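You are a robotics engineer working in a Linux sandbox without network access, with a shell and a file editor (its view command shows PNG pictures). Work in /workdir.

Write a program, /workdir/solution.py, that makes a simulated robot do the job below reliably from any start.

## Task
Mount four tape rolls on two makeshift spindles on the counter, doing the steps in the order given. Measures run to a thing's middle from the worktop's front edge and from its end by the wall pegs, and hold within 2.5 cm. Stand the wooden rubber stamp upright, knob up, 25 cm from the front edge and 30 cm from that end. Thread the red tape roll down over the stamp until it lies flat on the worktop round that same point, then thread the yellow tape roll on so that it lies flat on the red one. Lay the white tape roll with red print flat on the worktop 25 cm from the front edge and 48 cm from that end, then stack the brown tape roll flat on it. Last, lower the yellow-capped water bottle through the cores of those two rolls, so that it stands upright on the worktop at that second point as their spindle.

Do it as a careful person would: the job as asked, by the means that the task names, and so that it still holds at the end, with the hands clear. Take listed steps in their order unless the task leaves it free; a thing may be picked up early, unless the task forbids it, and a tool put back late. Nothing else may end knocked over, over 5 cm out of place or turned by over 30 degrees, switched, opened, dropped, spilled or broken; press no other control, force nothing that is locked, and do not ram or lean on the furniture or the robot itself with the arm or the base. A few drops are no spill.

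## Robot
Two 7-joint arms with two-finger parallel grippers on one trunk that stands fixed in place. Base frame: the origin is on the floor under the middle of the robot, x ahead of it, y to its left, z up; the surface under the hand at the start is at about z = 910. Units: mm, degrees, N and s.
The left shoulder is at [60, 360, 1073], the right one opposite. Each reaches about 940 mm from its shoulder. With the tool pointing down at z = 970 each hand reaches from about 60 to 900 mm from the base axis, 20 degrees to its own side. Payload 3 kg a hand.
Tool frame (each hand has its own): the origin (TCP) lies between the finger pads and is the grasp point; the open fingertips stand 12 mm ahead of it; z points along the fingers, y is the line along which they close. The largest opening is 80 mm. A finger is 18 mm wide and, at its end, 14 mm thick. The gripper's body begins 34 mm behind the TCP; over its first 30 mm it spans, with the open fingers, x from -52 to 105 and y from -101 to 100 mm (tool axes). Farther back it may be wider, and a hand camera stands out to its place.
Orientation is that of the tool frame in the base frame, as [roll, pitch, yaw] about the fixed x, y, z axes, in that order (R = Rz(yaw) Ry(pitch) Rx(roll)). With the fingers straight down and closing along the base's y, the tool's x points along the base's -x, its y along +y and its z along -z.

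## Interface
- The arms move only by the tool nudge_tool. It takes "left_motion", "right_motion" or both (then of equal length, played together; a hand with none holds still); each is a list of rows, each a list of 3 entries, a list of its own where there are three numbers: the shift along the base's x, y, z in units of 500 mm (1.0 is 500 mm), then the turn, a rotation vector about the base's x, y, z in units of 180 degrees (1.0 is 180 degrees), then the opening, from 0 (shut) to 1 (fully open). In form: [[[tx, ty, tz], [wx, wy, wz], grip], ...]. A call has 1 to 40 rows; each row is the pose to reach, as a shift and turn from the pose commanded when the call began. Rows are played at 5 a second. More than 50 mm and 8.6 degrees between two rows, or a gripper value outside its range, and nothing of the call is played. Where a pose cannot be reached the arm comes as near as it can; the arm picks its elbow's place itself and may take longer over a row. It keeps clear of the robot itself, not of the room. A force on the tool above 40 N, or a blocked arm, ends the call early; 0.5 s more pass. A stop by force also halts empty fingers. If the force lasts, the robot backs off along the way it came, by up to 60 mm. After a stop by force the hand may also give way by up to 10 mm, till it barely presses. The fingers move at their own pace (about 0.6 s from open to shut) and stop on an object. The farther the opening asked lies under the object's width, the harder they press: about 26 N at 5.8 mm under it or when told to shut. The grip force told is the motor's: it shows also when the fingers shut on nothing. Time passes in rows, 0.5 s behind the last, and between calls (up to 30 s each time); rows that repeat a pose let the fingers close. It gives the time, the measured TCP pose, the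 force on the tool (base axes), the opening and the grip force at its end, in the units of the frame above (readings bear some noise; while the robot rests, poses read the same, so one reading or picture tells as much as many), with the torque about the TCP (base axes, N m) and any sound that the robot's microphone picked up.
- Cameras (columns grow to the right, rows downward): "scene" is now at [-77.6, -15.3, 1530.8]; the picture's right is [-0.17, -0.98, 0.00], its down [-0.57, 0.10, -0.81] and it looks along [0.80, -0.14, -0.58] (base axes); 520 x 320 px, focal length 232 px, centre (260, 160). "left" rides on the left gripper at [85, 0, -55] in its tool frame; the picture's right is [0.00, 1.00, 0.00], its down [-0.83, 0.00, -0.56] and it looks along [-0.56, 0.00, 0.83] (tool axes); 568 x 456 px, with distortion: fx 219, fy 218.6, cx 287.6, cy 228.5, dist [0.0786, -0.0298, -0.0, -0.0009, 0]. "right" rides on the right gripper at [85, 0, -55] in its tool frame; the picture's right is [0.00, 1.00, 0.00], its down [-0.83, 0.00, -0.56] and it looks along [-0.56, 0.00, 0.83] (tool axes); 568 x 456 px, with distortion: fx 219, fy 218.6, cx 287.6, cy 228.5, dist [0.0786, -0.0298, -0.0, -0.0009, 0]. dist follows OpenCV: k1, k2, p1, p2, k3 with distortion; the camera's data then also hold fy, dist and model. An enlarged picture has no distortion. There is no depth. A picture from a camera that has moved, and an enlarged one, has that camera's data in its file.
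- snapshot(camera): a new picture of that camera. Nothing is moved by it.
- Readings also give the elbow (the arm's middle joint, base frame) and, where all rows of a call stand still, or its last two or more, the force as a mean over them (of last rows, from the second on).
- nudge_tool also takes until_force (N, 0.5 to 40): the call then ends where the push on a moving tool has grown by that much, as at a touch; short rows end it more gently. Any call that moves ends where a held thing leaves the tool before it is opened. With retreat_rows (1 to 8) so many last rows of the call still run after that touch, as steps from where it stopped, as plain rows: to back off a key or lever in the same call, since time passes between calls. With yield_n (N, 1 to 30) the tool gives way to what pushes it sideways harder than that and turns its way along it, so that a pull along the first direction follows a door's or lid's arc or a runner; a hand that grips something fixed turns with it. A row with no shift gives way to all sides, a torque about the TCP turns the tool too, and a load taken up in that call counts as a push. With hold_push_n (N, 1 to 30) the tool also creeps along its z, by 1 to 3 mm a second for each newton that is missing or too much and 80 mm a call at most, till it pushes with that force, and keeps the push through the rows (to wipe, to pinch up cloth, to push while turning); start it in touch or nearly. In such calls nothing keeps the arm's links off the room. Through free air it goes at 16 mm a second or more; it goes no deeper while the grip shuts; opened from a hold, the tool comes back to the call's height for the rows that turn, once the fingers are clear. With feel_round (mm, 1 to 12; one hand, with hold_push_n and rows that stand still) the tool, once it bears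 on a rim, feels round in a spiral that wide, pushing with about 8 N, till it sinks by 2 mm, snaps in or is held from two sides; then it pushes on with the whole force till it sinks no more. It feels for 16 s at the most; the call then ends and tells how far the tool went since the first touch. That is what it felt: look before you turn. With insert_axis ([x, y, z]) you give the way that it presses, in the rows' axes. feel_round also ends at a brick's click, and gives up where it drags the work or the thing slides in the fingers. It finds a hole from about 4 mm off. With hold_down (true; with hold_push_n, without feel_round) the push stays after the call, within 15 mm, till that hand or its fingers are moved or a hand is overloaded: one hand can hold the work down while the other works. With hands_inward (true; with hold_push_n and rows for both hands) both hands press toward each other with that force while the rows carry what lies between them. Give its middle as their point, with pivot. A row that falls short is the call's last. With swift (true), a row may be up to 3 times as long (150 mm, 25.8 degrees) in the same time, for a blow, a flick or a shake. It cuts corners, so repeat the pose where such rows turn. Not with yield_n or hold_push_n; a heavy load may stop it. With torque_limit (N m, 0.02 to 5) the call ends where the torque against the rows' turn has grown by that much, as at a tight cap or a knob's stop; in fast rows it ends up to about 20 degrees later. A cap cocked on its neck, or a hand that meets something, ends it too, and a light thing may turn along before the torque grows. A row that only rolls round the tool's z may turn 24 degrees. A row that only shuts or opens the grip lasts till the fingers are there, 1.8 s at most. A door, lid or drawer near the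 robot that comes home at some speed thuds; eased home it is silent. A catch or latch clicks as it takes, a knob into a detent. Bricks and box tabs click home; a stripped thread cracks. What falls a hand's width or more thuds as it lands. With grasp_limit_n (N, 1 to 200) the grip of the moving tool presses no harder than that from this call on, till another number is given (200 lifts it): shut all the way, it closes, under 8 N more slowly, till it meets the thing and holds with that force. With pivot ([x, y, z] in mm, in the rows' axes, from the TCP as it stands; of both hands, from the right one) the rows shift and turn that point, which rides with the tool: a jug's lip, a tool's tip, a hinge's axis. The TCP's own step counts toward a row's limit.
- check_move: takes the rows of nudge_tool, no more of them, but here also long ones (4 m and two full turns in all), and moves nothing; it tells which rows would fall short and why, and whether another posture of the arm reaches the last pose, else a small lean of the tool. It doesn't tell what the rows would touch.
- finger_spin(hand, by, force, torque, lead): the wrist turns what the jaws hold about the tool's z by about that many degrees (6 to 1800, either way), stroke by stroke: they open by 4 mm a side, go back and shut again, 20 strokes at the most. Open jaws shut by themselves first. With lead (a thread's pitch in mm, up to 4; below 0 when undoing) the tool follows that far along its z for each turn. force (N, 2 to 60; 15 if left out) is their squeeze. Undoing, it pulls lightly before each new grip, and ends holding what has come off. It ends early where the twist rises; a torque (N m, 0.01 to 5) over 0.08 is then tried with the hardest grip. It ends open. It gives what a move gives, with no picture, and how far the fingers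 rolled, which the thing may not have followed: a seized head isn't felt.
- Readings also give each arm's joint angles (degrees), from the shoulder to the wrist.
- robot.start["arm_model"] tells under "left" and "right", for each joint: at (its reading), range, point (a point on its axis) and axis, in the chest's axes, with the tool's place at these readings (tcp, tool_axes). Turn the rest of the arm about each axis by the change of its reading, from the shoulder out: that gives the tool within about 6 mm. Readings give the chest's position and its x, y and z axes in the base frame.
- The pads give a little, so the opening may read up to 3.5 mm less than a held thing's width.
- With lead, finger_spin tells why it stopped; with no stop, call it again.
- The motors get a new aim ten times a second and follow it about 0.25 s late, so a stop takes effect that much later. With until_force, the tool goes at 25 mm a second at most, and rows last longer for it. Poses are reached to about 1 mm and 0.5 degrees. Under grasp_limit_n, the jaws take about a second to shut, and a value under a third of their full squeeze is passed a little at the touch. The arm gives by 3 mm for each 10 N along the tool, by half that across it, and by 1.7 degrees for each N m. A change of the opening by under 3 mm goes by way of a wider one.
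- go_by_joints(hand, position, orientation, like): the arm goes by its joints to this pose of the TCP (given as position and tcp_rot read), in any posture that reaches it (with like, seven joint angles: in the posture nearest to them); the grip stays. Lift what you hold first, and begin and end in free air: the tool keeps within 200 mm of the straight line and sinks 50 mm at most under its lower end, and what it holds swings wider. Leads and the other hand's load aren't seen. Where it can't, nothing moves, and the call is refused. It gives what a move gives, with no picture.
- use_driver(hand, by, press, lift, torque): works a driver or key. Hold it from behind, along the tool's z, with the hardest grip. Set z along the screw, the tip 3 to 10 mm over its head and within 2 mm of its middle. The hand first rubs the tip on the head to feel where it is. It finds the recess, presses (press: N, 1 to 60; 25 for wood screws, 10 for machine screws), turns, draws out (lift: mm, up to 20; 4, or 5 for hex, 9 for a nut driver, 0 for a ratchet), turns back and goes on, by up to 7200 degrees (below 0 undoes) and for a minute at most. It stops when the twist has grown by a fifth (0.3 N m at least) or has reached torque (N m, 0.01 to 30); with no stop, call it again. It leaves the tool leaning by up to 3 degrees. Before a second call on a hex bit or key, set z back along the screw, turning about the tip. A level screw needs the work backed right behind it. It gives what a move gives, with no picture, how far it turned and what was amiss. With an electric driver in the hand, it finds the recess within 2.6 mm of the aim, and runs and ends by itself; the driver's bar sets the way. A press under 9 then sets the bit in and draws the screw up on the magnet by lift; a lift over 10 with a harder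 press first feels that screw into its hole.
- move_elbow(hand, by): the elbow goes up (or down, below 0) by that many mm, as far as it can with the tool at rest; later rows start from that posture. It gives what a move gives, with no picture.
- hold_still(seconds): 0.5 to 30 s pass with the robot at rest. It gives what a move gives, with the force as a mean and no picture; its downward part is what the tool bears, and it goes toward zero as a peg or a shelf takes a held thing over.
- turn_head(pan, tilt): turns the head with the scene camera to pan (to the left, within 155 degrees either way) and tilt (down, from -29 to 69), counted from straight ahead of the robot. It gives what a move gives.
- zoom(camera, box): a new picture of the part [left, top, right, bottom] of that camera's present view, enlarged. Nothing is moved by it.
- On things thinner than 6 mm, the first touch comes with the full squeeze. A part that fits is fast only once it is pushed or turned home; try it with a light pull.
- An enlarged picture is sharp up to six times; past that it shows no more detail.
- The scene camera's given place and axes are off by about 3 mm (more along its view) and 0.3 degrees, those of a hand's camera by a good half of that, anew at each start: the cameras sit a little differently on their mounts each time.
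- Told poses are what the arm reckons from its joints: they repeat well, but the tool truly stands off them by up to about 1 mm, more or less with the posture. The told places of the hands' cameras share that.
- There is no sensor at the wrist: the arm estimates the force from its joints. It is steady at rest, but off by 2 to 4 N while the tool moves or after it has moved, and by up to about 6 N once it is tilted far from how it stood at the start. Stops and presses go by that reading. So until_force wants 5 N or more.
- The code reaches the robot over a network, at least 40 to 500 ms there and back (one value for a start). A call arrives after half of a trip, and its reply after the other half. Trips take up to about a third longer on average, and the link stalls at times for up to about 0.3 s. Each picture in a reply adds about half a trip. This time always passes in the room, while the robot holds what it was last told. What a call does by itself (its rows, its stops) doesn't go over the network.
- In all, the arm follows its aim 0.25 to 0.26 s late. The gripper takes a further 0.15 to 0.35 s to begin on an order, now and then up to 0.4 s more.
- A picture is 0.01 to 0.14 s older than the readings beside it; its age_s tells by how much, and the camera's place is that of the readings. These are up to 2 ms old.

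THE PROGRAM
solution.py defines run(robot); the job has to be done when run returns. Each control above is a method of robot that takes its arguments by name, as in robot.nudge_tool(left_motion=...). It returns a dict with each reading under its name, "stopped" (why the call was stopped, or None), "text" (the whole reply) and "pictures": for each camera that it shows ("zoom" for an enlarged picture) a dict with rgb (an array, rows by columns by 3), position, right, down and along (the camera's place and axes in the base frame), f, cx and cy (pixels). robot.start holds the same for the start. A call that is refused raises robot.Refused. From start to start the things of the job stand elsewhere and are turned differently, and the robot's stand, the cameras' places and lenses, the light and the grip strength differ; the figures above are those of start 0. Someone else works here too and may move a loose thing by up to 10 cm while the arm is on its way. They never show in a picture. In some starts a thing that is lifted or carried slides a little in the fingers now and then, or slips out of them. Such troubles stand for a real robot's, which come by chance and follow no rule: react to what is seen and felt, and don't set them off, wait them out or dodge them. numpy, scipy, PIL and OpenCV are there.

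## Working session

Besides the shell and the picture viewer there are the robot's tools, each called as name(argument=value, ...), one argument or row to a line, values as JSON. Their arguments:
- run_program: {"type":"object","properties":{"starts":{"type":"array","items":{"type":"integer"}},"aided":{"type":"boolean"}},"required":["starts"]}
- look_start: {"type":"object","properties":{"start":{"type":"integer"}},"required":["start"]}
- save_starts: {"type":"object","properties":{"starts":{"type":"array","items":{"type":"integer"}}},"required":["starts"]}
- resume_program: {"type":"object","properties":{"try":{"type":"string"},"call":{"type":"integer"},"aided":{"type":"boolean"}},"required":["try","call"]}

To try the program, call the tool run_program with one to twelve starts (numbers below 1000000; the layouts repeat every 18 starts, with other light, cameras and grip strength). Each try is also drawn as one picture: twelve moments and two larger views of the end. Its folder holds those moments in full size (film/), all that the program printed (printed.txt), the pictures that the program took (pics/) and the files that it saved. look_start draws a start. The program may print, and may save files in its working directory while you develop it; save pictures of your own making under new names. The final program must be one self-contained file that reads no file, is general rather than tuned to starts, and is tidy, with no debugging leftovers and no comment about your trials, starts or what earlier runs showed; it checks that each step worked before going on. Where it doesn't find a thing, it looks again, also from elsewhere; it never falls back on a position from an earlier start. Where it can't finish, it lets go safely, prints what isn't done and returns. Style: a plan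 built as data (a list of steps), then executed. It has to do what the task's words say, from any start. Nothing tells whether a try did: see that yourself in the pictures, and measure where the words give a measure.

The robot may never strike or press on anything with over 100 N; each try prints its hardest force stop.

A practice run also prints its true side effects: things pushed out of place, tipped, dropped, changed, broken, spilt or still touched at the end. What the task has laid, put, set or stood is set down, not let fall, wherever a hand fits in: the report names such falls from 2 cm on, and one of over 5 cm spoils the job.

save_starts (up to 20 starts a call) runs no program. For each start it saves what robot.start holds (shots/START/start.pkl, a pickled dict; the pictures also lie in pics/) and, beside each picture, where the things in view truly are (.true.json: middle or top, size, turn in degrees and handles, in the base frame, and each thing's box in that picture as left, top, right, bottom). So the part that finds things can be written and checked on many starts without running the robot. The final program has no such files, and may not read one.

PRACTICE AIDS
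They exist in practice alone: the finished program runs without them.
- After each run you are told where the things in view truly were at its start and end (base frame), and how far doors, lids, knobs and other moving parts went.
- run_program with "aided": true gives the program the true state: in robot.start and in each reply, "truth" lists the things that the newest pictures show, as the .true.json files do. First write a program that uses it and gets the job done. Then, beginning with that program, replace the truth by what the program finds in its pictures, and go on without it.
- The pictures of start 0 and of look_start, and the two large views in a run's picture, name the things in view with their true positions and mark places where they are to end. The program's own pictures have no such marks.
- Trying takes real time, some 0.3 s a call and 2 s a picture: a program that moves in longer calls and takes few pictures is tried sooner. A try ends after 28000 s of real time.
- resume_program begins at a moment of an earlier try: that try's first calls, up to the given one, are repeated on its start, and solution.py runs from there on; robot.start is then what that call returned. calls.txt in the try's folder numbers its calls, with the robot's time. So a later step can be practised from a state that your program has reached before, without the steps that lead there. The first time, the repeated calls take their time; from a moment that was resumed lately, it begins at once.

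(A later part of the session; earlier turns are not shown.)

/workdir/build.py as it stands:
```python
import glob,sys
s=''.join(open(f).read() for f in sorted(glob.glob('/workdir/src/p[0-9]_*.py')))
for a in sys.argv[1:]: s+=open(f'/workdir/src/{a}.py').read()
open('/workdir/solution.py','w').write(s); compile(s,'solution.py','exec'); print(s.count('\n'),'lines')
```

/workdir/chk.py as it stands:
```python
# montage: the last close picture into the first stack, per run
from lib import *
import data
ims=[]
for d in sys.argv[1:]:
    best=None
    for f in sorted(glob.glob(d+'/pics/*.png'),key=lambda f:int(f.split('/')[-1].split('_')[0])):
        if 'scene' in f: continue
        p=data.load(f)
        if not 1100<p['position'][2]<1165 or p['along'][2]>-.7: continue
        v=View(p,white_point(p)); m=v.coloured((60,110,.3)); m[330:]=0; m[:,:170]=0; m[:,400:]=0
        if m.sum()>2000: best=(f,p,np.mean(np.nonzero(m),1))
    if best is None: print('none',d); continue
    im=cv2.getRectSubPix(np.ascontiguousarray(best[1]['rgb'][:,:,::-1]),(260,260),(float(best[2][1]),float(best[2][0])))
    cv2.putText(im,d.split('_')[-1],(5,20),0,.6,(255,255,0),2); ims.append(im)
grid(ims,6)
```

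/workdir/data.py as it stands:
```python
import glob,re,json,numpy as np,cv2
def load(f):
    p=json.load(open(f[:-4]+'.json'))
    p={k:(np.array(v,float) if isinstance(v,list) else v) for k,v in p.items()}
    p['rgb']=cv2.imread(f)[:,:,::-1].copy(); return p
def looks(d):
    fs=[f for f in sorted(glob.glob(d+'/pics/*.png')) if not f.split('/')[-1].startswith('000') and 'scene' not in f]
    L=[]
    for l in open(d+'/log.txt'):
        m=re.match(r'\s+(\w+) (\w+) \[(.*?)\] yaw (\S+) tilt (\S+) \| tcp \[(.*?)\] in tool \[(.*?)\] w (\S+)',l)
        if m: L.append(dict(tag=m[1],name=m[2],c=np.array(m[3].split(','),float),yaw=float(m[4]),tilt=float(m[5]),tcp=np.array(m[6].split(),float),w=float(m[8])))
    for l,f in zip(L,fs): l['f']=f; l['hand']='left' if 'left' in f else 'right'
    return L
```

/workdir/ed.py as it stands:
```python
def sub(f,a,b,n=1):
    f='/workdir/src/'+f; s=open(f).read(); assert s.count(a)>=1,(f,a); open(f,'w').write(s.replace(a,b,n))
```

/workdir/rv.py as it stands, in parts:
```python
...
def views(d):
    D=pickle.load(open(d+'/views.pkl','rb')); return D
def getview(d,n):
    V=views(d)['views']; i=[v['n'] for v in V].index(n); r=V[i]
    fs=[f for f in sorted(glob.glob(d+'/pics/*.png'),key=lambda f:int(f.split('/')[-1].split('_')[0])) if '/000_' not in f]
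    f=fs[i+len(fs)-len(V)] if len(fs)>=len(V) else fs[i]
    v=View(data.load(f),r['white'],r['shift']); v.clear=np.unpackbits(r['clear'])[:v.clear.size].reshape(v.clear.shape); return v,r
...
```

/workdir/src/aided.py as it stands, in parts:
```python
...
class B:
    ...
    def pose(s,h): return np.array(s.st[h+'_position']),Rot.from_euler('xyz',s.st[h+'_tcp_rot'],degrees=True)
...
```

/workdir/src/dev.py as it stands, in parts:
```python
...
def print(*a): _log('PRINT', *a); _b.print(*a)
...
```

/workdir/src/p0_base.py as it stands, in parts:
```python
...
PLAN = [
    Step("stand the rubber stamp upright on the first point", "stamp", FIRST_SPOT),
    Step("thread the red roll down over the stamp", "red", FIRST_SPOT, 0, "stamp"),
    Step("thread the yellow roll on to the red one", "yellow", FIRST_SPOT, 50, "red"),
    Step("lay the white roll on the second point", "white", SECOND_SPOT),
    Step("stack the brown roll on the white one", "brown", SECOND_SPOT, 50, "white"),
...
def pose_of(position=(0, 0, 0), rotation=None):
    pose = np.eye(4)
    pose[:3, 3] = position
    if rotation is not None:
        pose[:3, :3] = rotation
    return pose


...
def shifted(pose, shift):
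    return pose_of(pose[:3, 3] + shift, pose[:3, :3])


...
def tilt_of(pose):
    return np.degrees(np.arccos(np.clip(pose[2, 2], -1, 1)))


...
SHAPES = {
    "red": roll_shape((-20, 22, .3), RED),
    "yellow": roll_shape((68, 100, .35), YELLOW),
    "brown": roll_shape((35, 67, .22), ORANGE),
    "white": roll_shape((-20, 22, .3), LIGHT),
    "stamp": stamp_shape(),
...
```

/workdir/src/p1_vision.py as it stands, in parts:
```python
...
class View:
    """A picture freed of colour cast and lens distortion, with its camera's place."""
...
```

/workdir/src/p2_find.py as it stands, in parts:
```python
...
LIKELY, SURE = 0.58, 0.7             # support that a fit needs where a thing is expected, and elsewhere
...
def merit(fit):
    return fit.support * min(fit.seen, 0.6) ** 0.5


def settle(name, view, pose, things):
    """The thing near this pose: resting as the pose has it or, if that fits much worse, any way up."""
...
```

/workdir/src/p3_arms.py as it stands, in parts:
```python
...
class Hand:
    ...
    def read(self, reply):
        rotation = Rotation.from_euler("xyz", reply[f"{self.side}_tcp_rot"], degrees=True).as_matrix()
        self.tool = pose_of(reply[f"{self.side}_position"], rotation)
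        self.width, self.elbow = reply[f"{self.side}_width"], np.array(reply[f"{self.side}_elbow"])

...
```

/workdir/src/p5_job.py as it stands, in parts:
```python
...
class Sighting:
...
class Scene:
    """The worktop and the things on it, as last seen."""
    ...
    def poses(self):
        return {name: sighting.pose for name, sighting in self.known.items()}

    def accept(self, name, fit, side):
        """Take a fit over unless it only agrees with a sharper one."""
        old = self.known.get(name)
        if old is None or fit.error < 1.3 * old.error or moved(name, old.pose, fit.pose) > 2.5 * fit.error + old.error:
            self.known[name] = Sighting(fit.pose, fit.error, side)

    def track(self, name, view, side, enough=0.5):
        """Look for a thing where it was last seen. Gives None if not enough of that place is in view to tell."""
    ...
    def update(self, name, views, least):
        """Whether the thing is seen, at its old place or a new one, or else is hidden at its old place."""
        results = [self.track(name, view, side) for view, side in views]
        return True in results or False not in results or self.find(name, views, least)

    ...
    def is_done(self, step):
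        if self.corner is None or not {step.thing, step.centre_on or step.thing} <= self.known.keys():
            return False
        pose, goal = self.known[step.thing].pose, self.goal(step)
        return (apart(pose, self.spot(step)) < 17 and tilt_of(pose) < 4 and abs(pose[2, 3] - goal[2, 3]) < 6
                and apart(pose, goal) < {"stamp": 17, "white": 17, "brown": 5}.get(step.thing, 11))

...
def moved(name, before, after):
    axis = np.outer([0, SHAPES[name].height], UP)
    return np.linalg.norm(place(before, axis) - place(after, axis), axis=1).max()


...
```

View /workdir/pics/o.png

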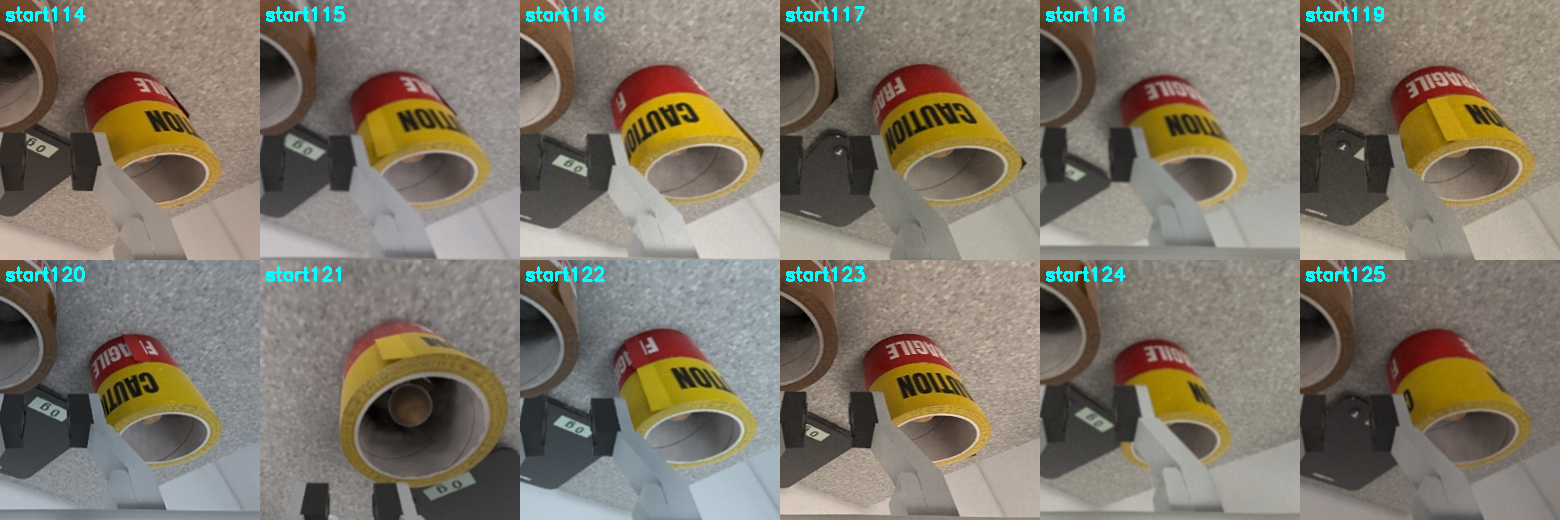

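```bash
cd /workdir && sed -i "s/if 'scene' in f: continue/if 'left' not in f: continue/" chk.py && python3 chk.py runs/029_*
```

```text
(no output)
```

View /workdir/pics/o.png

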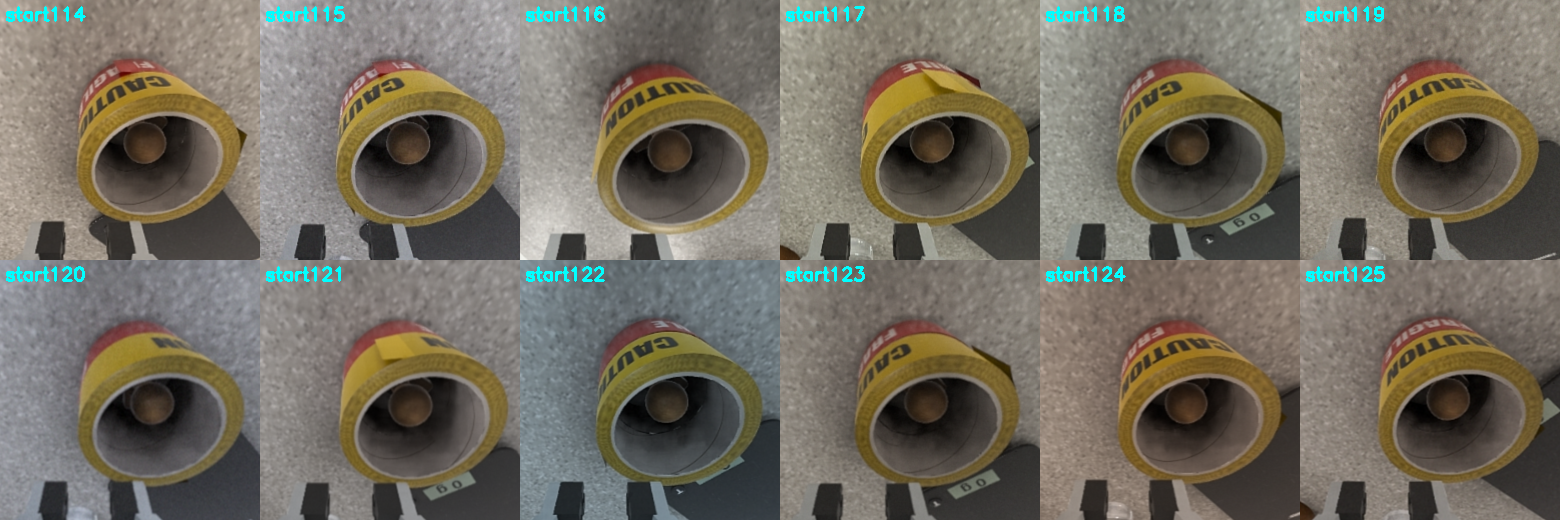

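run_program(
  starts=[1007,2345,7771,15002,40404,88123,123456,250001,377777,512348,700013,999983],
)

```text
start 1007: the program ran to its end; ended at 204 s after 136 calls; force stops 0; side effects: none; picture: runs/030_start1007/film.png
truly, at the start (base frame, mm): rubber stamp middle [609.0, -190.0, 949.0], turned -180.0 degrees; service counter worktop top [788.0, -800.0, 910.0], turned -90.0 degrees; tape roll middle [595.0, 190.0, 935.0], turned -24.0 degrees; tape roll middle [756.0, 237.0, 935.0], turned -14.0 degrees; tape roll middle [570.0, -270.0, 935.0], turned 180.0 degrees; tape roll middle [713.0, -323.0, 935.0], turned -128.0 degrees; water bottle middle [870.0, -217.0, 1016.0], turned -84.0 degrees; kitchen scale tare button middle [842.0, -33.0, 929.0], slid to -0.0 (shut 0.0, open 2.0); kitchen scale middle [928.0, 22.0, 919.0], turned -90.0 degrees; lid middle [870.0, -217.0, 1120.0], turned -84.0 degrees; top left service counter drawer middle [725.0, -29.0, 778.0], slid to 0.0 (shut 0.0, open 475.0)
truly, at the end (base frame, mm): service counter worktop top [788.0, -800.0, 910.0], turned -90.0 degrees; tape roll middle [728.0, -1.0, 935.0], turned -36.0 degrees; tape roll middle [728.0, -2.0, 985.0], turned -32.0 degrees; tape roll middle [727.0, -180.0, 935.0], turned -172.0 degrees; tape roll middle [726.0, -180.0, 985.0], turned -125.0 degrees; water bottle middle [726.0, -181.0, 1016.0], turned -76.0 degrees; lid middle [726.0, -181.0, 1120.0], turned -76.0 degrees
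truly, parts that move: kitchen scale tare button slides from 0 (shut) to 2 (open) mm: -0 at the start, -0 to -0 on the way, -0 at the end; top left service counter drawer slides from 0 (shut) to 475 (open) mm: 0 at the start, 0 to 0 on the way, 0 at the end; second socket switch turns from -7 (shut) to 7 (open) degrees: 7 at the start, 7 to 7 on the way, 7 at the end; socket switch turns from -7 (shut) to 7 (open) degrees: -7 at the start, -7 to -7 on the way, -7 at the end; second left service counter drawer slides from 0 (shut) to 475 (open) mm: 0 at the start, 0 to 0 on the way, 0 at the end
All steps are done.

start 2345: the program ran to its end; ended at 271 s after 153 calls; force stops 0; side effects: none; picture: runs/030_start2345/film.png
truly, at the start (base frame, mm): rubber stamp middle [571.0, 20.0, 949.0], turned -180.0 degrees; service counter worktop top [788.0, -800.0, 910.0], turned -90.0 degrees; tape roll middle [607.0, 194.0, 935.0], turned -95.0 degrees; tape roll middle [787.0, 183.0, 935.0], turned 176.0 degrees; tape roll middle [610.0, -326.0, 935.0], turned -95.0 degrees; tape roll middle [773.0, -373.0, 935.0], turned -164.0 degrees; water bottle middle [834.0, -209.0, 1016.0], turned -170.0 degrees; lid middle [834.0, -209.0, 1120.0], turned -170.0 degrees; kitchen scale tare button middle [842.0, -54.0, 929.0], slid to -0.0 (shut 0.0, open 2.0)
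truly, at the end (base frame, mm): service counter worktop top [788.0, -800.0, 910.0], turned -90.0 degrees; tape roll middle [729.0, -2.0, 935.0], turned -99.0 degrees; tape roll middle [729.0, -2.0, 985.0], turned 166.0 degrees; tape roll middle [728.0, -180.0, 935.0], turned -80.0 degrees; tape roll middle [727.0, -180.0, 985.0], turned -170.0 degrees; water bottle middle [726.0, -182.0, 1016.0], turned -161.0 degrees; lid middle [726.0, -182.0, 1120.0], turned -161.0 degrees
truly, parts that move: kitchen scale tare button slides from 0 (shut) to 2 (open) mm: -0 at the start, -0 to -0 on the way, -0 at the end; second socket switch turns from -7 (shut) to 7 (open) degrees: 7 at the start, 7 to 7 on the way, 7 at the end; socket switch turns from -7 (shut) to 7 (open) degrees: -7 at the start, -7 to -7 on the way, -7 at the end; top left service counter drawer slides from 0 (shut) to 475 (open) mm: 0 at the start, 0 to 0 on the way, 0 at the end; second left service counter drawer slides from 0 (shut) to 475 (open) mm: 0 at the start, 0 to 0 on the way, 0 at the end
Trouble: the stamp slipped from the fingers.
All steps are done.

start 7771: the program ran to its end; ended at 233 s after 157 calls; force stops 0; side effects: none; picture: runs/030_start7771/film.png
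truly, at the start (base frame, mm): rubber stamp middle [551.0, -41.0, 949.0], turned 180.0 degrees; service counter worktop top [838.0, -700.0, 910.0], turned -90.0 degrees; tape roll middle [643.0, 286.0, 935.0], turned -89.0 degrees; tape roll middle [834.0, 305.0, 935.0], turned 106.0 degrees; tape roll middle [634.0, -228.0, 935.0], turned -69.0 degrees; tape roll middle [819.0, -264.0, 935.0], turned 68.0 degrees; water bottle middle [927.0, -120.0, 1016.0], turned 162.0 degrees; lid middle [927.0, -120.0, 1120.0], turned 162.0 degrees
truly, at the end (base frame, mm): service counter worktop top [838.0, -700.0, 910.0], turned -90.0 degrees; tape roll middle [774.0, 97.0, 935.0], turned -102.0 degrees; tape roll middle [773.0, 97.0, 985.0], turned 90.0 degrees; tape roll middle [776.0, -79.0, 935.0], turned -59.0 degrees; tape roll middle [776.0, -80.0, 985.0], turned 88.0 degrees; water bottle middle [774.0, -83.0, 1016.0], turned 172.0 degrees; microfibre cloth middle [679.0, -652.0, 913.0], its own corners [[550.0, -511.0, 913.0], [537.0, -771.0, 913.0], [800.0, -787.0, 913.0], [813.0, -527.0, 913.0]], 100% lying open; lid middle [774.0, -83.0, 1120.0], turned 172.0 degrees
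truly, parts that move: top left service counter drawer slides from 0 (shut) to 475 (open) mm: 0 at the start, 0 to 0 on the way, 0 at the end; kitchen scale tare button slides from 0 (shut) to 2 (open) mm: -0 at the start, -0 to -0 on the way, -0 at the end; second left service counter drawer slides from 0 (shut) to 475 (open) mm: 0 at the start, 0 to 0 on the way, 0 at the end; socket switch turns from -7 (shut) to 7 (open) degrees: -7 at the start, -7 to -7 on the way, -7 at the end; second socket switch turns from -7 (shut) to 7 (open) degrees: 7 at the start, 7 to 7 on the way, 7 at the end
Trouble: the stamp slipped from the fingers.
All steps are done.

start 15002: the program ran to its end; ended at 194 s after 135 calls; force stops 0; side effects: none; picture: runs/030_start15002/film.png
truly, at the start (base frame, mm): rubber stamp middle [561.0, -193.0, 949.0], turned -180.0 degrees; service counter worktop top [838.0, -800.0, 910.0], turned -90.0 degrees; tape roll middle [643.0, 119.0, 935.0], turned 34.0 degrees; tape roll middle [833.0, 167.0, 935.0], turned 130.0 degrees; tape roll middle [650.0, -313.0, 935.0], turned 180.0 degrees; tape roll middle [804.0, -344.0, 935.0], turned -91.0 degrees; water bottle middle [922.0, -227.0, 1016.0], turned 6.0 degrees
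truly, at the end (base frame, mm): service counter worktop top [838.0, -800.0, 910.0], turned -90.0 degrees; tape roll middle [780.0, 0.0, 935.0], turned -32.0 degrees; tape roll middle [780.0, -1.0, 985.0], turned 85.0 degrees; tape roll middle [778.0, -179.0, 935.0], turned -175.0 degrees; tape roll middle [777.0, -179.0, 985.0], turned -77.0 degrees; water bottle middle [776.0, -179.0, 1016.0], turned 10.0 degrees; lid middle [776.0, -179.0, 1120.0], turned 10.0 degrees
truly, parts that move: top left service counter drawer slides from 0 (shut) to 475 (open) mm: 0 at the start, 0 to 0 on the way, 0 at the end; kitchen scale tare button slides from 0 (shut) to 2 (open) mm: -0 at the start, -0 to -0 on the way, -0 at the end; second left service counter drawer slides from 0 (shut) to 475 (open) mm: 0 at the start, 0 to 0 on the way, 0 at the end; socket switch turns from -7 (shut) to 7 (open) degrees: -7 at the start, -7 to -7 on the way, -7 at the end; second socket switch turns from -7 (shut) to 7 (open) degrees: 7 at the start, 7 to 7 on the way, 7 at the end
All steps are done.

start 40404: the program ran to its end; ended at 259 s after 135 calls; force stops 0; side effects: none; picture: runs/030_start40404/film.png
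truly, at the start (base frame, mm): rubber stamp middle [691.0, -258.0, 949.0], turned -180.0 degrees; service counter worktop top [788.0, -750.0, 910.0], turned -90.0 degrees; tape roll middle [573.0, 146.0, 935.0], turned -105.0 degrees; tape roll middle [720.0, 195.0, 935.0], turned -73.0 degrees; tape roll middle [570.0, -287.0, 935.0], turned 180.0 degrees; tape roll middle [726.0, -344.0, 935.0], turned 87.0 degrees; water bottle middle [858.0, -168.0, 1016.0], turned -176.0 degrees; lid middle [858.0, -168.0, 1120.0], turned -176.0 degrees; microfibre cloth middle [629.0, -702.0, 913.0], its own corners [[501.0, -561.0, 913.0], [488.0, -820.0, 913.0], [750.0, -837.0, 913.0], [763.0, -577.0, 913.0]], 100% lying open
truly, at the end (base frame, mm): service counter worktop top [788.0, -750.0, 910.0], turned -90.0 degrees; tape roll middle [729.0, 52.0, 935.0], turned -99.0 degrees; tape roll middle [728.0, 52.0, 985.0], turned -83.0 degrees; tape roll middle [729.0, -128.0, 935.0], turned -174.0 degrees; tape roll middle [728.0, -128.0, 985.0], turned 108.0 degrees; water bottle middle [726.0, -127.0, 1016.0], turned -165.0 degrees; lid middle [726.0, -127.0, 1120.0], turned -165.0 degrees; microfibre cloth middle [629.0, -702.0, 913.0], its own corners [[501.0, -561.0, 913.0], [488.0, -820.0, 913.0], [750.0, -837.0, 913.0], [763.0, -577.0, 913.0]], 100% lying open
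truly, parts that move: kitchen scale tare button slides from 0 (shut) to 2 (open) mm: -0 at the start, -0 to -0 on the way, -0 at the end; second socket switch turns from -7 (shut) to 7 (open) degrees: 7 at the start, 7 to 7 on the way, 7 at the end; top left service counter drawer slides from 0 (shut) to 475 (open) mm: 0 at the start, 0 to 0 on the way, 0 at the end; second left service counter drawer slides from 0 (shut) to 475 (open) mm: 0 at the start, 0 to 0 on the way, 0 at the end; socket switch turns from -7 (shut) to 7 (open) degrees: -7 at the start, -7 to -7 on the way, -7 at the end
All steps are done.

start 88123: the program ran to its end; ended at 226 s after 131 calls; force stops 0; side effects: none; picture: runs/030_start88123/film.png
truly, at the start (base frame, mm): rubber stamp middle [551.0, -41.0, 949.0], turned -180.0 degrees; service counter worktop top [838.0, -700.0, 910.0], turned -90.0 degrees; tape roll middle [643.0, 286.0, 935.0], turned -89.0 degrees; tape roll middle [834.0, 305.0, 935.0], turned 106.0 degrees; tape roll middle [634.0, -228.0, 935.0], turned -69.0 degrees; tape roll middle [819.0, -264.0, 935.0], turned 68.0 degrees; water bottle middle [927.0, -120.0, 1016.0], turned 162.0 degrees
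truly, at the end (base frame, mm): service counter worktop top [838.0, -700.0, 910.0], turned -90.0 degrees; tape roll middle [778.0, 99.0, 935.0], turned -97.0 degrees; tape roll middle [778.0, 99.0, 985.0], turned 94.0 degrees; tape roll middle [779.0, -77.0, 935.0], turned -63.0 degrees; tape roll middle [778.0, -77.0, 985.0], turned 88.0 degrees; water bottle middle [778.0, -77.0, 1016.0], turned 164.0 degrees; microfibre cloth middle [679.0, -652.0, 913.0], its own corners [[551.0, -511.0, 913.0], [538.0, -770.0, 913.0], [800.0, -787.0, 913.0], [813.0, -527.0, 913.0]], 100% lying open; lid middle [778.0, -77.0, 1120.0], turned 164.0 degrees
truly, parts that move: top left service counter drawer slides from 0 (shut) to 475 (open) mm: 0 at the start, 0 to 0 on the way, 0 at the end; kitchen scale tare button slides from 0 (shut) to 2 (open) mm: -0 at the start, -0 to -0 on the way, -0 at the end; second left service counter drawer slides from 0 (shut) to 475 (open) mm: 0 at the start, 0 to 0 on the way, 0 at the end; socket switch turns from -7 (shut) to 7 (open) degrees: -7 at the start, -7 to -7 on the way, -7 at the end; second socket switch turns from -7 (shut) to 7 (open) degrees: 7 at the start, 7 to 7 on the way, 7 at the end
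All steps are done.

start 123456: the program ran to its end; ended at 220 s after 135 calls; force stops 0; side effects: none; picture: runs/030_start123456/film.png
truly, at the start (base frame, mm): rubber stamp middle [691.0, -258.0, 949.0], turned -180.0 degrees; service counter worktop top [788.0, -750.0, 910.0], turned -90.0 degrees; tape roll middle [573.0, 146.0, 935.0], turned -105.0 degrees; tape roll middle [720.0, 195.0, 935.0], turned -73.0 degrees; tape roll middle [570.0, -287.0, 935.0], turned 180.0 degrees; tape roll middle [726.0, -344.0, 935.0], turned 87.0 degrees; water bottle middle [858.0, -168.0, 1016.0], turned -176.0 degrees
truly, at the end (base frame, mm): service counter worktop top [788.0, -750.0, 910.0], turned -90.0 degrees; tape roll middle [727.0, 50.0, 935.0], turned -105.0 degrees; tape roll middle [727.0, 50.0, 985.0], turned -86.0 degrees; tape roll middle [729.0, -128.0, 935.0], turned -164.0 degrees; tape roll middle [730.0, -128.0, 985.0], turned 99.0 degrees; water bottle middle [729.0, -127.0, 1016.0], turned -165.0 degrees; lid middle [729.0, -127.0, 1120.0], turned -165.0 degrees; microfibre cloth middle [629.0, -702.0, 913.0], its own corners [[501.0, -561.0, 913.0], [488.0, -820.0, 913.0], [750.0, -837.0, 913.0], [763.0, -577.0, 913.0]], 100% lying open
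truly, parts that move: kitchen scale tare button slides from 0 (shut) to 2 (open) mm: -0 at the start, -0 to -0 on the way, -0 at the end; top left service counter drawer slides from 0 (shut) to 475 (open) mm: 0 at the start, 0 to 0 on the way, 0 at the end; second left service counter drawer slides from 0 (shut) to 475 (open) mm: 0 at the start, 0 to 0 on the way, 0 at the end; socket switch turns from -7 (shut) to 7 (open) degrees: -7 at the start, -7 to -7 on the way, -7 at the end; second socket switch turns from -7 (shut) to 7 (open) degrees: 7 at the start, 7 to 7 on the way, 7 at the end
All steps are done.

start 250001: the program ran to its end; ended at 414 s after 234 calls; force stops 0; side effects: none; picture: runs/030_start250001/film.png
truly, at the start (base frame, mm): rubber stamp middle [609.0, -190.0, 949.0], turned -180.0 degrees; service counter worktop top [788.0, -800.0, 910.0], turned -90.0 degrees; tape roll middle [595.0, 190.0, 935.0], turned -24.0 degrees; tape roll middle [756.0, 237.0, 935.0], turned -14.0 degrees; tape roll middle [570.0, -270.0, 935.0], turned 180.0 degrees; tape roll middle [713.0, -323.0, 935.0], turned -128.0 degrees; water bottle middle [870.0, -217.0, 1016.0], turned -84.0 degrees; lid middle [870.0, -217.0, 1120.0], turned -84.0 degrees; kitchen scale tare button middle [842.0, -33.0, 929.0], slid to -0.0 (shut 0.0, open 2.0)
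truly, at the end (base frame, mm): service counter worktop top [788.0, -800.0, 910.0], turned -90.0 degrees; tape roll middle [730.0, 0.0, 935.0], turned -23.0 degrees; tape roll middle [731.0, -1.0, 985.0], turned -42.0 degrees; tape roll middle [728.0, -179.0, 935.0], turned 177.0 degrees; tape roll middle [727.0, -178.0, 985.0], turned -128.0 degrees; water bottle middle [726.0, -175.0, 1016.0], turned -86.0 degrees; lid middle [726.0, -175.0, 1120.0], turned -86.0 degrees
truly, parts that move: kitchen scale tare button slides from 0 (shut) to 2 (open) mm: -0 at the start, -0 to -0 on the way, -0 at the end; second socket switch turns from -7 (shut) to 7 (open) degrees: 7 at the start, 7 to 7 on the way, 7 at the end; socket switch turns from -7 (shut) to 7 (open) degrees: -7 at the start, -7 to -7 on the way, -7 at the end; top left service counter drawer slides from 0 (shut) to 475 (open) mm: 0 at the start, 0 to 0 on the way, 0 at the end; second left service counter drawer slides from 0 (shut) to 475 (open) mm: 0 at the start, 0 to 0 on the way, 0 at the end
All steps are done.

start 377777: the program ran to its end; ended at 200 s after 135 calls; force stops 0; side effects: none; picture: runs/030_start377777/film.png
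truly, at the start (base frame, mm): rubber stamp middle [767.0, -36.0, 949.0], turned -180.0 degrees; service counter worktop top [788.0, -750.0, 910.0], turned -90.0 degrees; tape roll middle [609.0, 174.0, 935.0], turned 41.0 degrees; tape roll middle [760.0, 211.0, 935.0], turned 165.0 degrees; tape roll middle [642.0, -241.0, 935.0], turned 179.0 degrees; tape roll middle [796.0, -311.0, 935.0], turned -49.0 degrees; water bottle middle [871.0, -168.0, 1016.0], turned -45.0 degrees; lid middle [871.0, -168.0, 1120.0], turned -45.0 degrees; top left service counter drawer middle [725.0, 21.0, 778.0], slid to 0.0 (shut 0.0, open 475.0)
truly, at the end (base frame, mm): service counter worktop top [788.0, -750.0, 910.0], turned -90.0 degrees; tape roll middle [727.0, 49.0, 935.0], turned 35.0 degrees; tape roll middle [726.0, 48.0, 985.0], turned 168.0 degrees; tape roll middle [728.0, -130.0, 935.0], turned -174.0 degrees; tape roll middle [728.0, -130.0, 985.0], turned -55.0 degrees; water bottle middle [728.0, -132.0, 1016.0], turned -40.0 degrees; lid middle [728.0, -132.0, 1120.0], turned -40.0 degrees; microfibre cloth middle [629.0, -702.0, 913.0], its own corners [[501.0, -561.0, 913.0], [488.0, -820.0, 913.0], [750.0, -837.0, 913.0], [763.0, -577.0, 913.0]], 100% lying open
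truly, parts that move: top left service counter drawer slides from 0 (shut) to 475 (open) mm: 0 at the start, 0 to 0 on the way, 0 at the end; kitchen scale tare button slides from 0 (shut) to 2 (open) mm: -0 at the start, -0 to -0 on the way, -0 at the end; second left service counter drawer slides from 0 (shut) to 475 (open) mm: 0 at the start, 0 to 0 on the way, 0 at the end; socket switch turns from -7 (shut) to 7 (open) degrees: -7 at the start, -7 to -7 on the way, -7 at the end; second socket switch turns from -7 (shut) to 7 (open) degrees: 7 at the start, 7 to 7 on the way, 7 at the end
All steps are done.

start 512348: the program ran to its end; ended at 228 s after 135 calls; force stops 0; side effects: none; picture: runs/030_start512348/film.png
truly, at the start (base frame, mm): rubber stamp middle [706.0, -122.0, 949.0], turned 180.0 degrees; service counter worktop top [788.0, -750.0, 910.0], turned -90.0 degrees; tape roll middle [610.0, 181.0, 935.0], turned -78.0 degrees; tape roll middle [780.0, 200.0, 935.0], turned 180.0 degrees; tape roll middle [582.0, -284.0, 935.0], turned 143.0 degrees; tape roll middle [733.0, -337.0, 935.0], turned 109.0 degrees; water bottle middle [871.0, -231.0, 1016.0], turned 99.0 degrees; lid middle [871.0, -231.0, 1120.0], turned 99.0 degrees
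truly, at the end (base frame, mm): service counter worktop top [788.0, -750.0, 910.0], turned -90.0 degrees; tape roll middle [730.0, 48.0, 935.0], turned -85.0 degrees; tape roll middle [730.0, 48.0, 985.0], turned -171.0 degrees; tape roll middle [729.0, -130.0, 935.0], turned 160.0 degrees; tape roll middle [728.0, -132.0, 985.0], turned 124.0 degrees; water bottle middle [728.0, -133.0, 1016.0], turned 111.0 degrees; lid middle [728.0, -133.0, 1120.0], turned 111.0 degrees; microfibre cloth middle [629.0, -702.0, 913.0], its own corners [[500.0, -561.0, 913.0], [487.0, -821.0, 913.0], [750.0, -837.0, 913.0], [763.0, -577.0, 913.0]], 100% lying open
truly, parts that move: kitchen scale tare button slides from 0 (shut) to 2 (open) mm: -0 at the start, -0 to -0 on the way, -0 at the end; second socket switch turns from -7 (shut) to 7 (open) degrees: 7 at the start, 7 to 7 on the way, 7 at the end; top left service counter drawer slides from 0 (shut) to 475 (open) mm: 0 at the start, 0 to 0 on the way, 0 at the end; second left service counter drawer slides from 0 (shut) to 475 (open) mm: 0 at the start, 0 to 0 on the way, 0 at the end; socket switch turns from -7 (shut) to 7 (open) degrees: -7 at the start, -7 to -7 on the way, -7 at the end
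All steps are done.

start 700013: the program ran to its end; ended at 233 s after 135 calls; force stops 0; side effects: none; picture: runs/030_start700013/film.png
truly, at the start (base frame, mm): rubber stamp middle [767.0, -36.0, 949.0], turned -180.0 degrees; service counter worktop top [788.0, -750.0, 910.0], turned -90.0 degrees; tape roll middle [609.0, 174.0, 935.0], turned 41.0 degrees; tape roll middle [760.0, 211.0, 935.0], turned 165.0 degrees; tape roll middle [642.0, -241.0, 935.0], turned 179.0 degrees; tape roll middle [796.0, -311.0, 935.0], turned -49.0 degrees; water bottle middle [871.0, -168.0, 1016.0], turned -45.0 degrees; lid middle [871.0, -168.0, 1120.0], turned -45.0 degrees
truly, at the end (base frame, mm): service counter worktop top [788.0, -750.0, 910.0], turned -90.0 degrees; tape roll middle [729.0, 49.0, 935.0], turned 39.0 degrees; tape roll middle [728.0, 48.0, 985.0], turned 166.0 degrees; tape roll middle [728.0, -130.0, 935.0], turned -176.0 degrees; tape roll middle [728.0, -130.0, 985.0], turned -62.0 degrees; water bottle middle [727.0, -130.0, 1016.0], turned -38.0 degrees; lid middle [727.0, -130.0, 1120.0], turned -38.0 degrees; microfibre cloth middle [629.0, -702.0, 913.0], its own corners [[501.0, -561.0, 913.0], [488.0, -820.0, 913.0], [750.0, -837.0, 913.0], [763.0, -577.0, 913.0]], 100% lying open
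truly, parts that move: kitchen scale tare button slides from 0 (shut) to 2 (open) mm: -0 at the start, -0 to -0 on the way, -0 at the end; second socket switch turns from -7 (shut) to 7 (open) degrees: 7 at the start, 7 to 7 on the way, 7 at the end; socket switch turns from -7 (shut) to 7 (open) degrees: -7 at the start, -7 to -7 on the way, -7 at the end; top left service counter drawer slides from 0 (shut) to 475 (open) mm: 0 at the start, 0 to 0 on the way, 0 at the end; second left service counter drawer slides from 0 (shut) to 475 (open) mm: 0 at the start, 0 to 0 on the way, 0 at the end
All steps are done.

start 999983: the program ran to its end; ended at 224 s after 135 calls; force stops 0; side effects: none; picture: runs/030_start999983/film.png
truly, at the start (base frame, mm): rubber stamp middle [767.0, -36.0, 949.0], turned -180.0 degrees; service counter worktop top [788.0, -750.0, 910.0], turned -90.0 degrees; tape roll middle [609.0, 174.0, 935.0], turned 41.0 degrees; tape roll middle [760.0, 211.0, 935.0], turned 165.0 degrees; tape roll middle [642.0, -241.0, 935.0], turned 179.0 degrees; tape roll middle [796.0, -311.0, 935.0], turned -49.0 degrees; water bottle middle [871.0, -168.0, 1016.0], turned -45.0 degrees; lid middle [871.0, -168.0, 1120.0], turned -45.0 degrees; microfibre cloth middle [629.0, -702.0, 913.0], its own corners [[501.0, -561.0, 913.0], [488.0, -820.0, 913.0], [750.0, -837.0, 913.0], [763.0, -577.0, 913.0]], 100% lying open
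truly, at the end (base frame, mm): service counter worktop top [788.0, -750.0, 910.0], turned -90.0 degrees; tape roll middle [729.0, 48.0, 935.0], turned 46.0 degrees; tape roll middle [729.0, 48.0, 985.0], turned 165.0 degrees; tape roll middle [727.0, -129.0, 935.0], turned -172.0 degrees; tape roll middle [727.0, -130.0, 985.0], turned -27.0 degrees; water bottle middle [724.0, -131.0, 1016.0], turned -42.0 degrees; lid middle [724.0, -131.0, 1120.0], turned -42.0 degrees; microfibre cloth middle [629.0, -702.0, 913.0], its own corners [[501.0, -561.0, 913.0], [488.0, -820.0, 913.0], [750.0, -837.0, 913.0], [763.0, -577.0, 913.0]], 100% lying open
truly, parts that move: kitchen scale tare button slides from 0 (shut) to 2 (open) mm: -0 at the start, -0 to -0 on the way, -0 at the end; top left service counter drawer slides from 0 (shut) to 475 (open) mm: 0 at the start, 0 to 0 on the way, 0 at the end; second left service counter drawer slides from 0 (shut) to 475 (open) mm: 0 at the start, 0 to 0 on the way, 0 at the end; socket switch turns from -7 (shut) to 7 (open) degrees: -7 at the start, -7 to -7 on the way, -7 at the end; second socket switch turns from -7 (shut) to 7 (open) degrees: 7 at the start, 7 to 7 on the way, 7 at the end
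All steps are done.
```

View /workdir/runs/030_start250001/film.png

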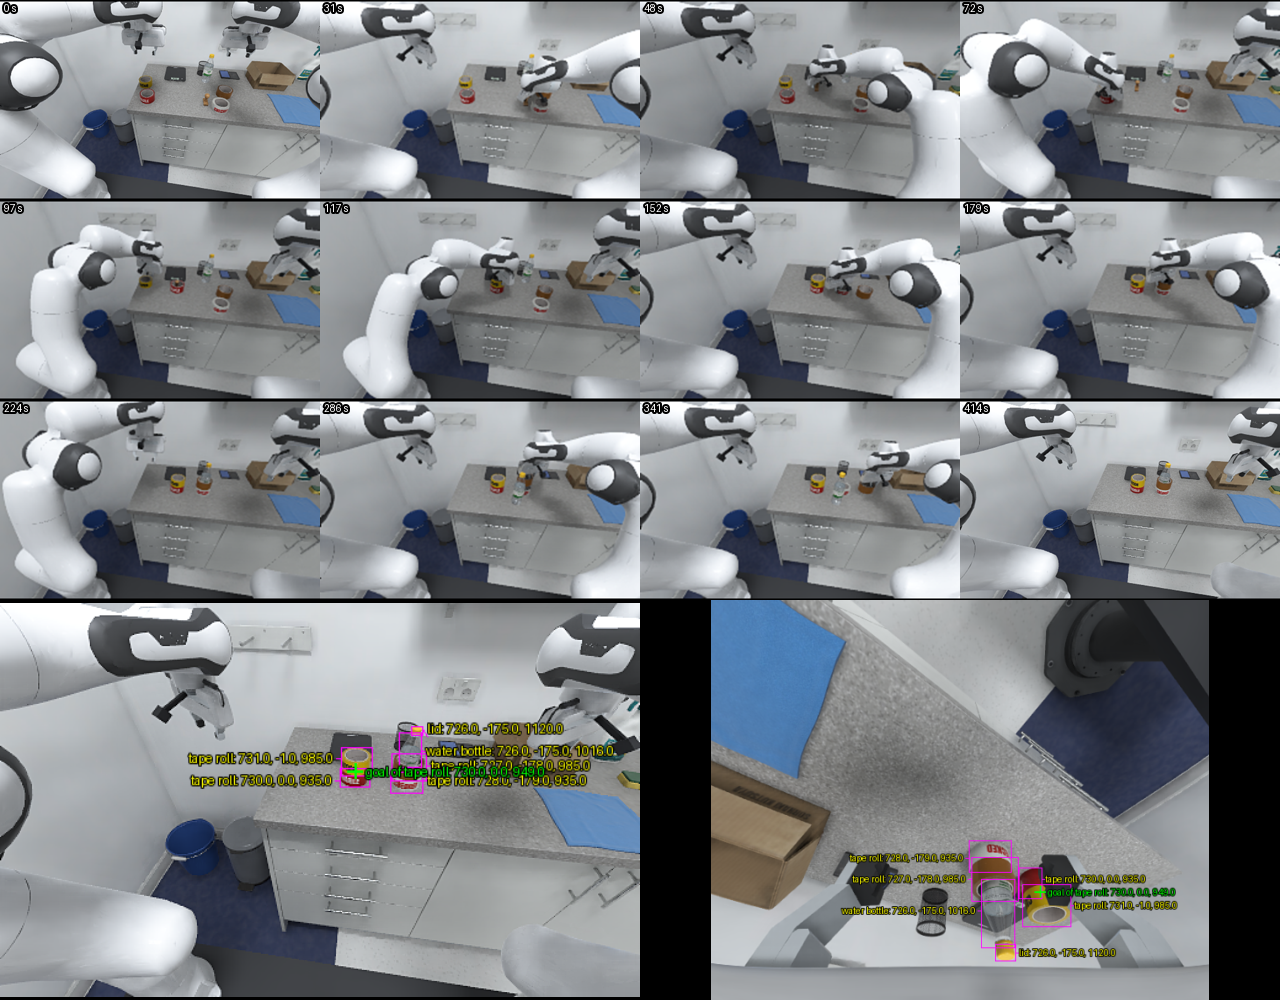

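```bash
cd /workdir && python3 build.py dev && python3 -c "import solution"
```

```text
1492 lines
```

run_program(
  starts=[250001],
  aided=true,
)

```text
start 250001: the program ran to its end; ended at 241 s after 136 calls; force stops 0; side effects: none; picture: runs/031_start250001/film.png
truly, at the start (base frame, mm): rubber stamp middle [609.0, -190.0, 949.0], turned -180.0 degrees; service counter worktop top [788.0, -800.0, 910.0], turned -90.0 degrees; tape roll middle [595.0, 190.0, 935.0], turned -24.0 degrees; tape roll middle [756.0, 237.0, 935.0], turned -14.0 degrees; tape roll middle [570.0, -270.0, 935.0], turned 180.0 degrees; tape roll middle [713.0, -323.0, 935.0], turned -128.0 degrees; water bottle middle [870.0, -217.0, 1016.0], turned -84.0 degrees; lid middle [870.0, -217.0, 1120.0], turned -84.0 degrees; kitchen scale tare button middle [842.0, -33.0, 929.0], slid to -0.0 (shut 0.0, open 2.0)
truly, at the end (base frame, mm): service counter worktop top [788.0, -800.0, 910.0], turned -90.0 degrees; tape roll middle [730.0, -3.0, 935.0], turned -31.0 degrees; tape roll middle [730.0, -4.0, 985.0], turned -39.0 degrees; tape roll middle [729.0, -180.0, 935.0], turned -178.0 degrees; tape roll middle [727.0, -177.0, 985.0], turned -120.0 degrees; water bottle middle [727.0, -179.0, 1016.0], turned -71.0 degrees; lid middle [727.0, -179.0, 1120.0], turned -71.0 degrees
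truly, parts that move: kitchen scale tare button slides from 0 (shut) to 2 (open) mm: -0 at the start, -0 to -0 on the way, -0 at the end; second socket switch turns from -7 (shut) to 7 (open) degrees: 7 at the start, 7 to 7 on the way, 7 at the end; socket switch turns from -7 (shut) to 7 (open) degrees: -7 at the start, -7 to -7 on the way, -7 at the end; top left service counter drawer slides from 0 (shut) to 475 (open) mm: 0 at the start, 0 to 0 on the way, 0 at the end; second left service counter drawer slides from 0 (shut) to 475 (open) mm: 0 at the start, 0 to 0 on the way, 0 at the end
All steps are done.
```

```bash
cd /workdir && cat > t_rep.py <<'E'
from rv import *
d='runs/030_start250001'; V=views('runs/031_start250001')['views']
fs=[f for f in sorted(glob.glob(d+'/pics/*.png'),key=lambda f:int(f.split('/')[-1].split('_')[0])) if '/000_' not in f]
print(len(fs),len(V)); P=dict(V[-1]['poses']); ims=[]
P.update(white=pose_of((728,-179,910)),brown=pose_of((727,-178,960)))
for i in range(len(V)-12,len(V)):
    r=V[i]; p=data.load(fs[i]); v=View(p,r['white'],r['shift']); v.clear=np.unpackbits(r['clear'])[:v.clear.size].reshape(v.clear.shape)
    Q=dict(P); 
    if i<len(V)-6: Q['bottle']=r['tool']@r['load'][1] if r['load'] else r['poses']['bottle']
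    for n in ('white','brown'):
        f=settle(n,v,Q[n],Q)
        if f.seen>.2: print(fs[i][-13:],r['n'],r['side'],n,f.pose[:3,3].round(1),'t%.0f sup %.2f seen %.2f err %.1f mv %.1f'%(tilt_of(f.pose),f.support,f.seen,f.error,moved(n,Q[n],f.pose)))
E
python3 t_rep.py
```

```text
79 46
131_right.png 106 right white [ 727.1 -179.8  910. ] t0 sup 0.78 seen 0.34 err 1.6 mv 1.2
131_right.png 106 right brown [ 726.8 -180.1  960. ] t0 sup 1.00 seen 0.93 err 0.8 mv 2.1
149_right.png 121 right brown [ 725.6 -180.8  959.8] t0 sup 0.97 seen 0.38 err 1.2 mv 3.1
152_right.png 124 right brown [ 724.7 -178.2  959.9] t0 sup 0.92 seen 0.53 err 1.7 mv 2.3
/154_left.png 126 left white [ 728.1 -188.7  910. ] t0 sup 0.70 seen 0.32 err 6.1 mv 9.7
/154_left.png 126 left brown [ 726.5 -181.6  959.9] t0 sup 0.81 seen 0.51 err 4.9 mv 3.6
161_right.png 132 right white [ 728.7 -178.5  910. ] t0 sup 0.96 seen 0.28 err 4.3 mv 0.8
161_right.png 132 right brown [ 728.6 -177.3  959.9] t0 sup 0.89 seen 0.69 err 2.7 mv 1.7
163_right.png 134 right white [ 728.  -181.2  910. ] t0 sup 0.47 seen 0.32 err 3.7 mv 2.2
163_right.png 134 right brown [ 727.5 -176.   959.9] t0 sup 0.95 seen 0.69 err 2.6 mv 2.0
166_right.png 136 right white [ 727.9 -182.1  910. ] t0 sup 0.44 seen 0.35 err 5.7 mv 3.1
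166_right.png 136 right brown [ 728.2 -175.9  959.9] t0 sup 0.83 seen 0.70 err 4.4 mv 2.4
```

```bash
cd /workdir && cat > t_rep.py <<'E'
from rv import *
d='runs/030_start250001'; V=views('runs/031_start250001')['views']
fs=[f for f in sorted(glob.glob(d+'/pics/*.png'),key=lambda f:int(f.split('/')[-1].split('_')[0])) if '/000_' not in f]
print([(f.split('/')[-1][:5],*np.round(data.load(f)['position']).astype(int).tolist()) for f in fs[len(V)-6:len(V)+4]])
def view(i):
    r=V[i]; v=View(data.load(fs[i]),r['white'],r['shift']); v.clear=np.unpackbits(r['clear'])[:v.clear.size].reshape(v.clear.shape); return v
VV=[view(i) for i in range(len(V)-6,len(V))]
rng=np.random.default_rng(0)
for k in range(12):
    P=dict(V[-1]['poses']); j=lambda: np.r_[rng.normal(0,1,2),0]
    P.update(white=pose_of((728,-179,910)+j()),brown=pose_of((727,-180,960)+j()),bottle=pose_of((726,-179,910)+j()))
    sc=Scene(); sc.known={n:Sighting(p,.9,'right') for n,p in P.items()}
    for i,v in enumerate(VV):
        for n in ('white','brown'):
            f=settle(n,v,sc.known[n].pose,sc.poses); old=sc.known[n]; res=sc.track(n,v,'right')
            if res is False or sc.known[n] is not old: print(k,i,n,res,f.pose[:3,3].round(1),'t%.0f sup %.2f seen %.2f err %.1f'%(tilt_of(f.pose),f.support,f.seen,f.error))
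E
python3 t_rep.py
```

```text
[('152_r', 587, -238, 1128), ('154_l', 548, 190, 1272), ('159_l', 430, 419, 1254), ('161_r', 451, -170, 1277), ('163_r', 559, -381, 1251), ('166_r', 430, -468, 1254), ('168_r', 599, -258, 1127), ('174_r', 644, -230, 1197), ('177_r', 524, -180, 1116), ('181_r', 523, -180, 1085)]
2 5 white True [ 743.7 -170.8  910. ] t0 sup 0.58 seen 0.31 err 6.5
9 5 white True [ 743.4 -171.   910. ] t0 sup 0.60 seen 0.31 err 6.5
```

```bash
cd /workdir && python3 - <<'E'
from ed import sub
sub('p5_job.py','''        """Take a fit over unless it only agrees with a sharper one."""
        old = self.known.get(name)
        if old is None or fit.error < 1.3 * old.error or moved(name, old.pose, fit.pose) > 2.5 * fit.error + old.error:
''','''        """Take a fit over if it is as sharp as the last one, or shows plainly that the thing has moved."""
        old, plain = self.known.get(name), fit.error < 2 or merit(fit) > 0.52
        if (old is None or fit.error < 1.3 * old.error
                or plain and moved(name, old.pose, fit.pose) > 2.5 * fit.error + old.error):
''')
E
python3 t_rep.py | tail -n +2; cat > t_jit.py <<'E'
# final checks of finished tries, replayed with jittered beliefs: does anything get wrongly unseated?
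from rv import *
from multiprocessing import Pool
def job(d):
    D=views(d); V=D['views']; out=[]; rng=np.random.default_rng(1)
    if 'All steps' not in open(d+'/log.txt').read(): return out
    VV=[(getview(d,r['n'])[0],r['side']) for r in V[-5:]]
    for k in range(4):
        sc=Scene(); sc.corner=D['corner']
        sc.known={n:Sighting(shifted(p,np.r_[rng.normal(0,.8,2),0]),.9,'right') for n,p in V[-1]['poses'].items()}
        if not all(sc.is_done(s) for s in PLAN): continue
        old=sc.poses; ok=[sc.update(n,VV,SURE) for n in SHAPES]
        bad=[(n,round(moved(n,old[n],sc.poses[n]))) for n in old if moved(n,old[n],sc.poses[n])>4]
        if bad or not all(ok) or not all(sc.is_done(s) for s in PLAN): out.append((d[5:],k,ok,bad))
    return out
if __name__=='__main__':
    ds=[d for d in sorted(glob.glob('runs/01[2-5]_*')+glob.glob('runs/02[5-7]_*')+glob.glob('runs/031_*')) if glob.glob(d+'/views.pkl')]
    with Pool(2) as p:
        for o in p.imap(job,ds):
            for l in o: print(*l,flush=True)
    print(len(ds),'runs')
E
OMP_NUM_THREADS=1 timeout 560 python3 t_jit.py | tail -20
```

```text
45 runs
```

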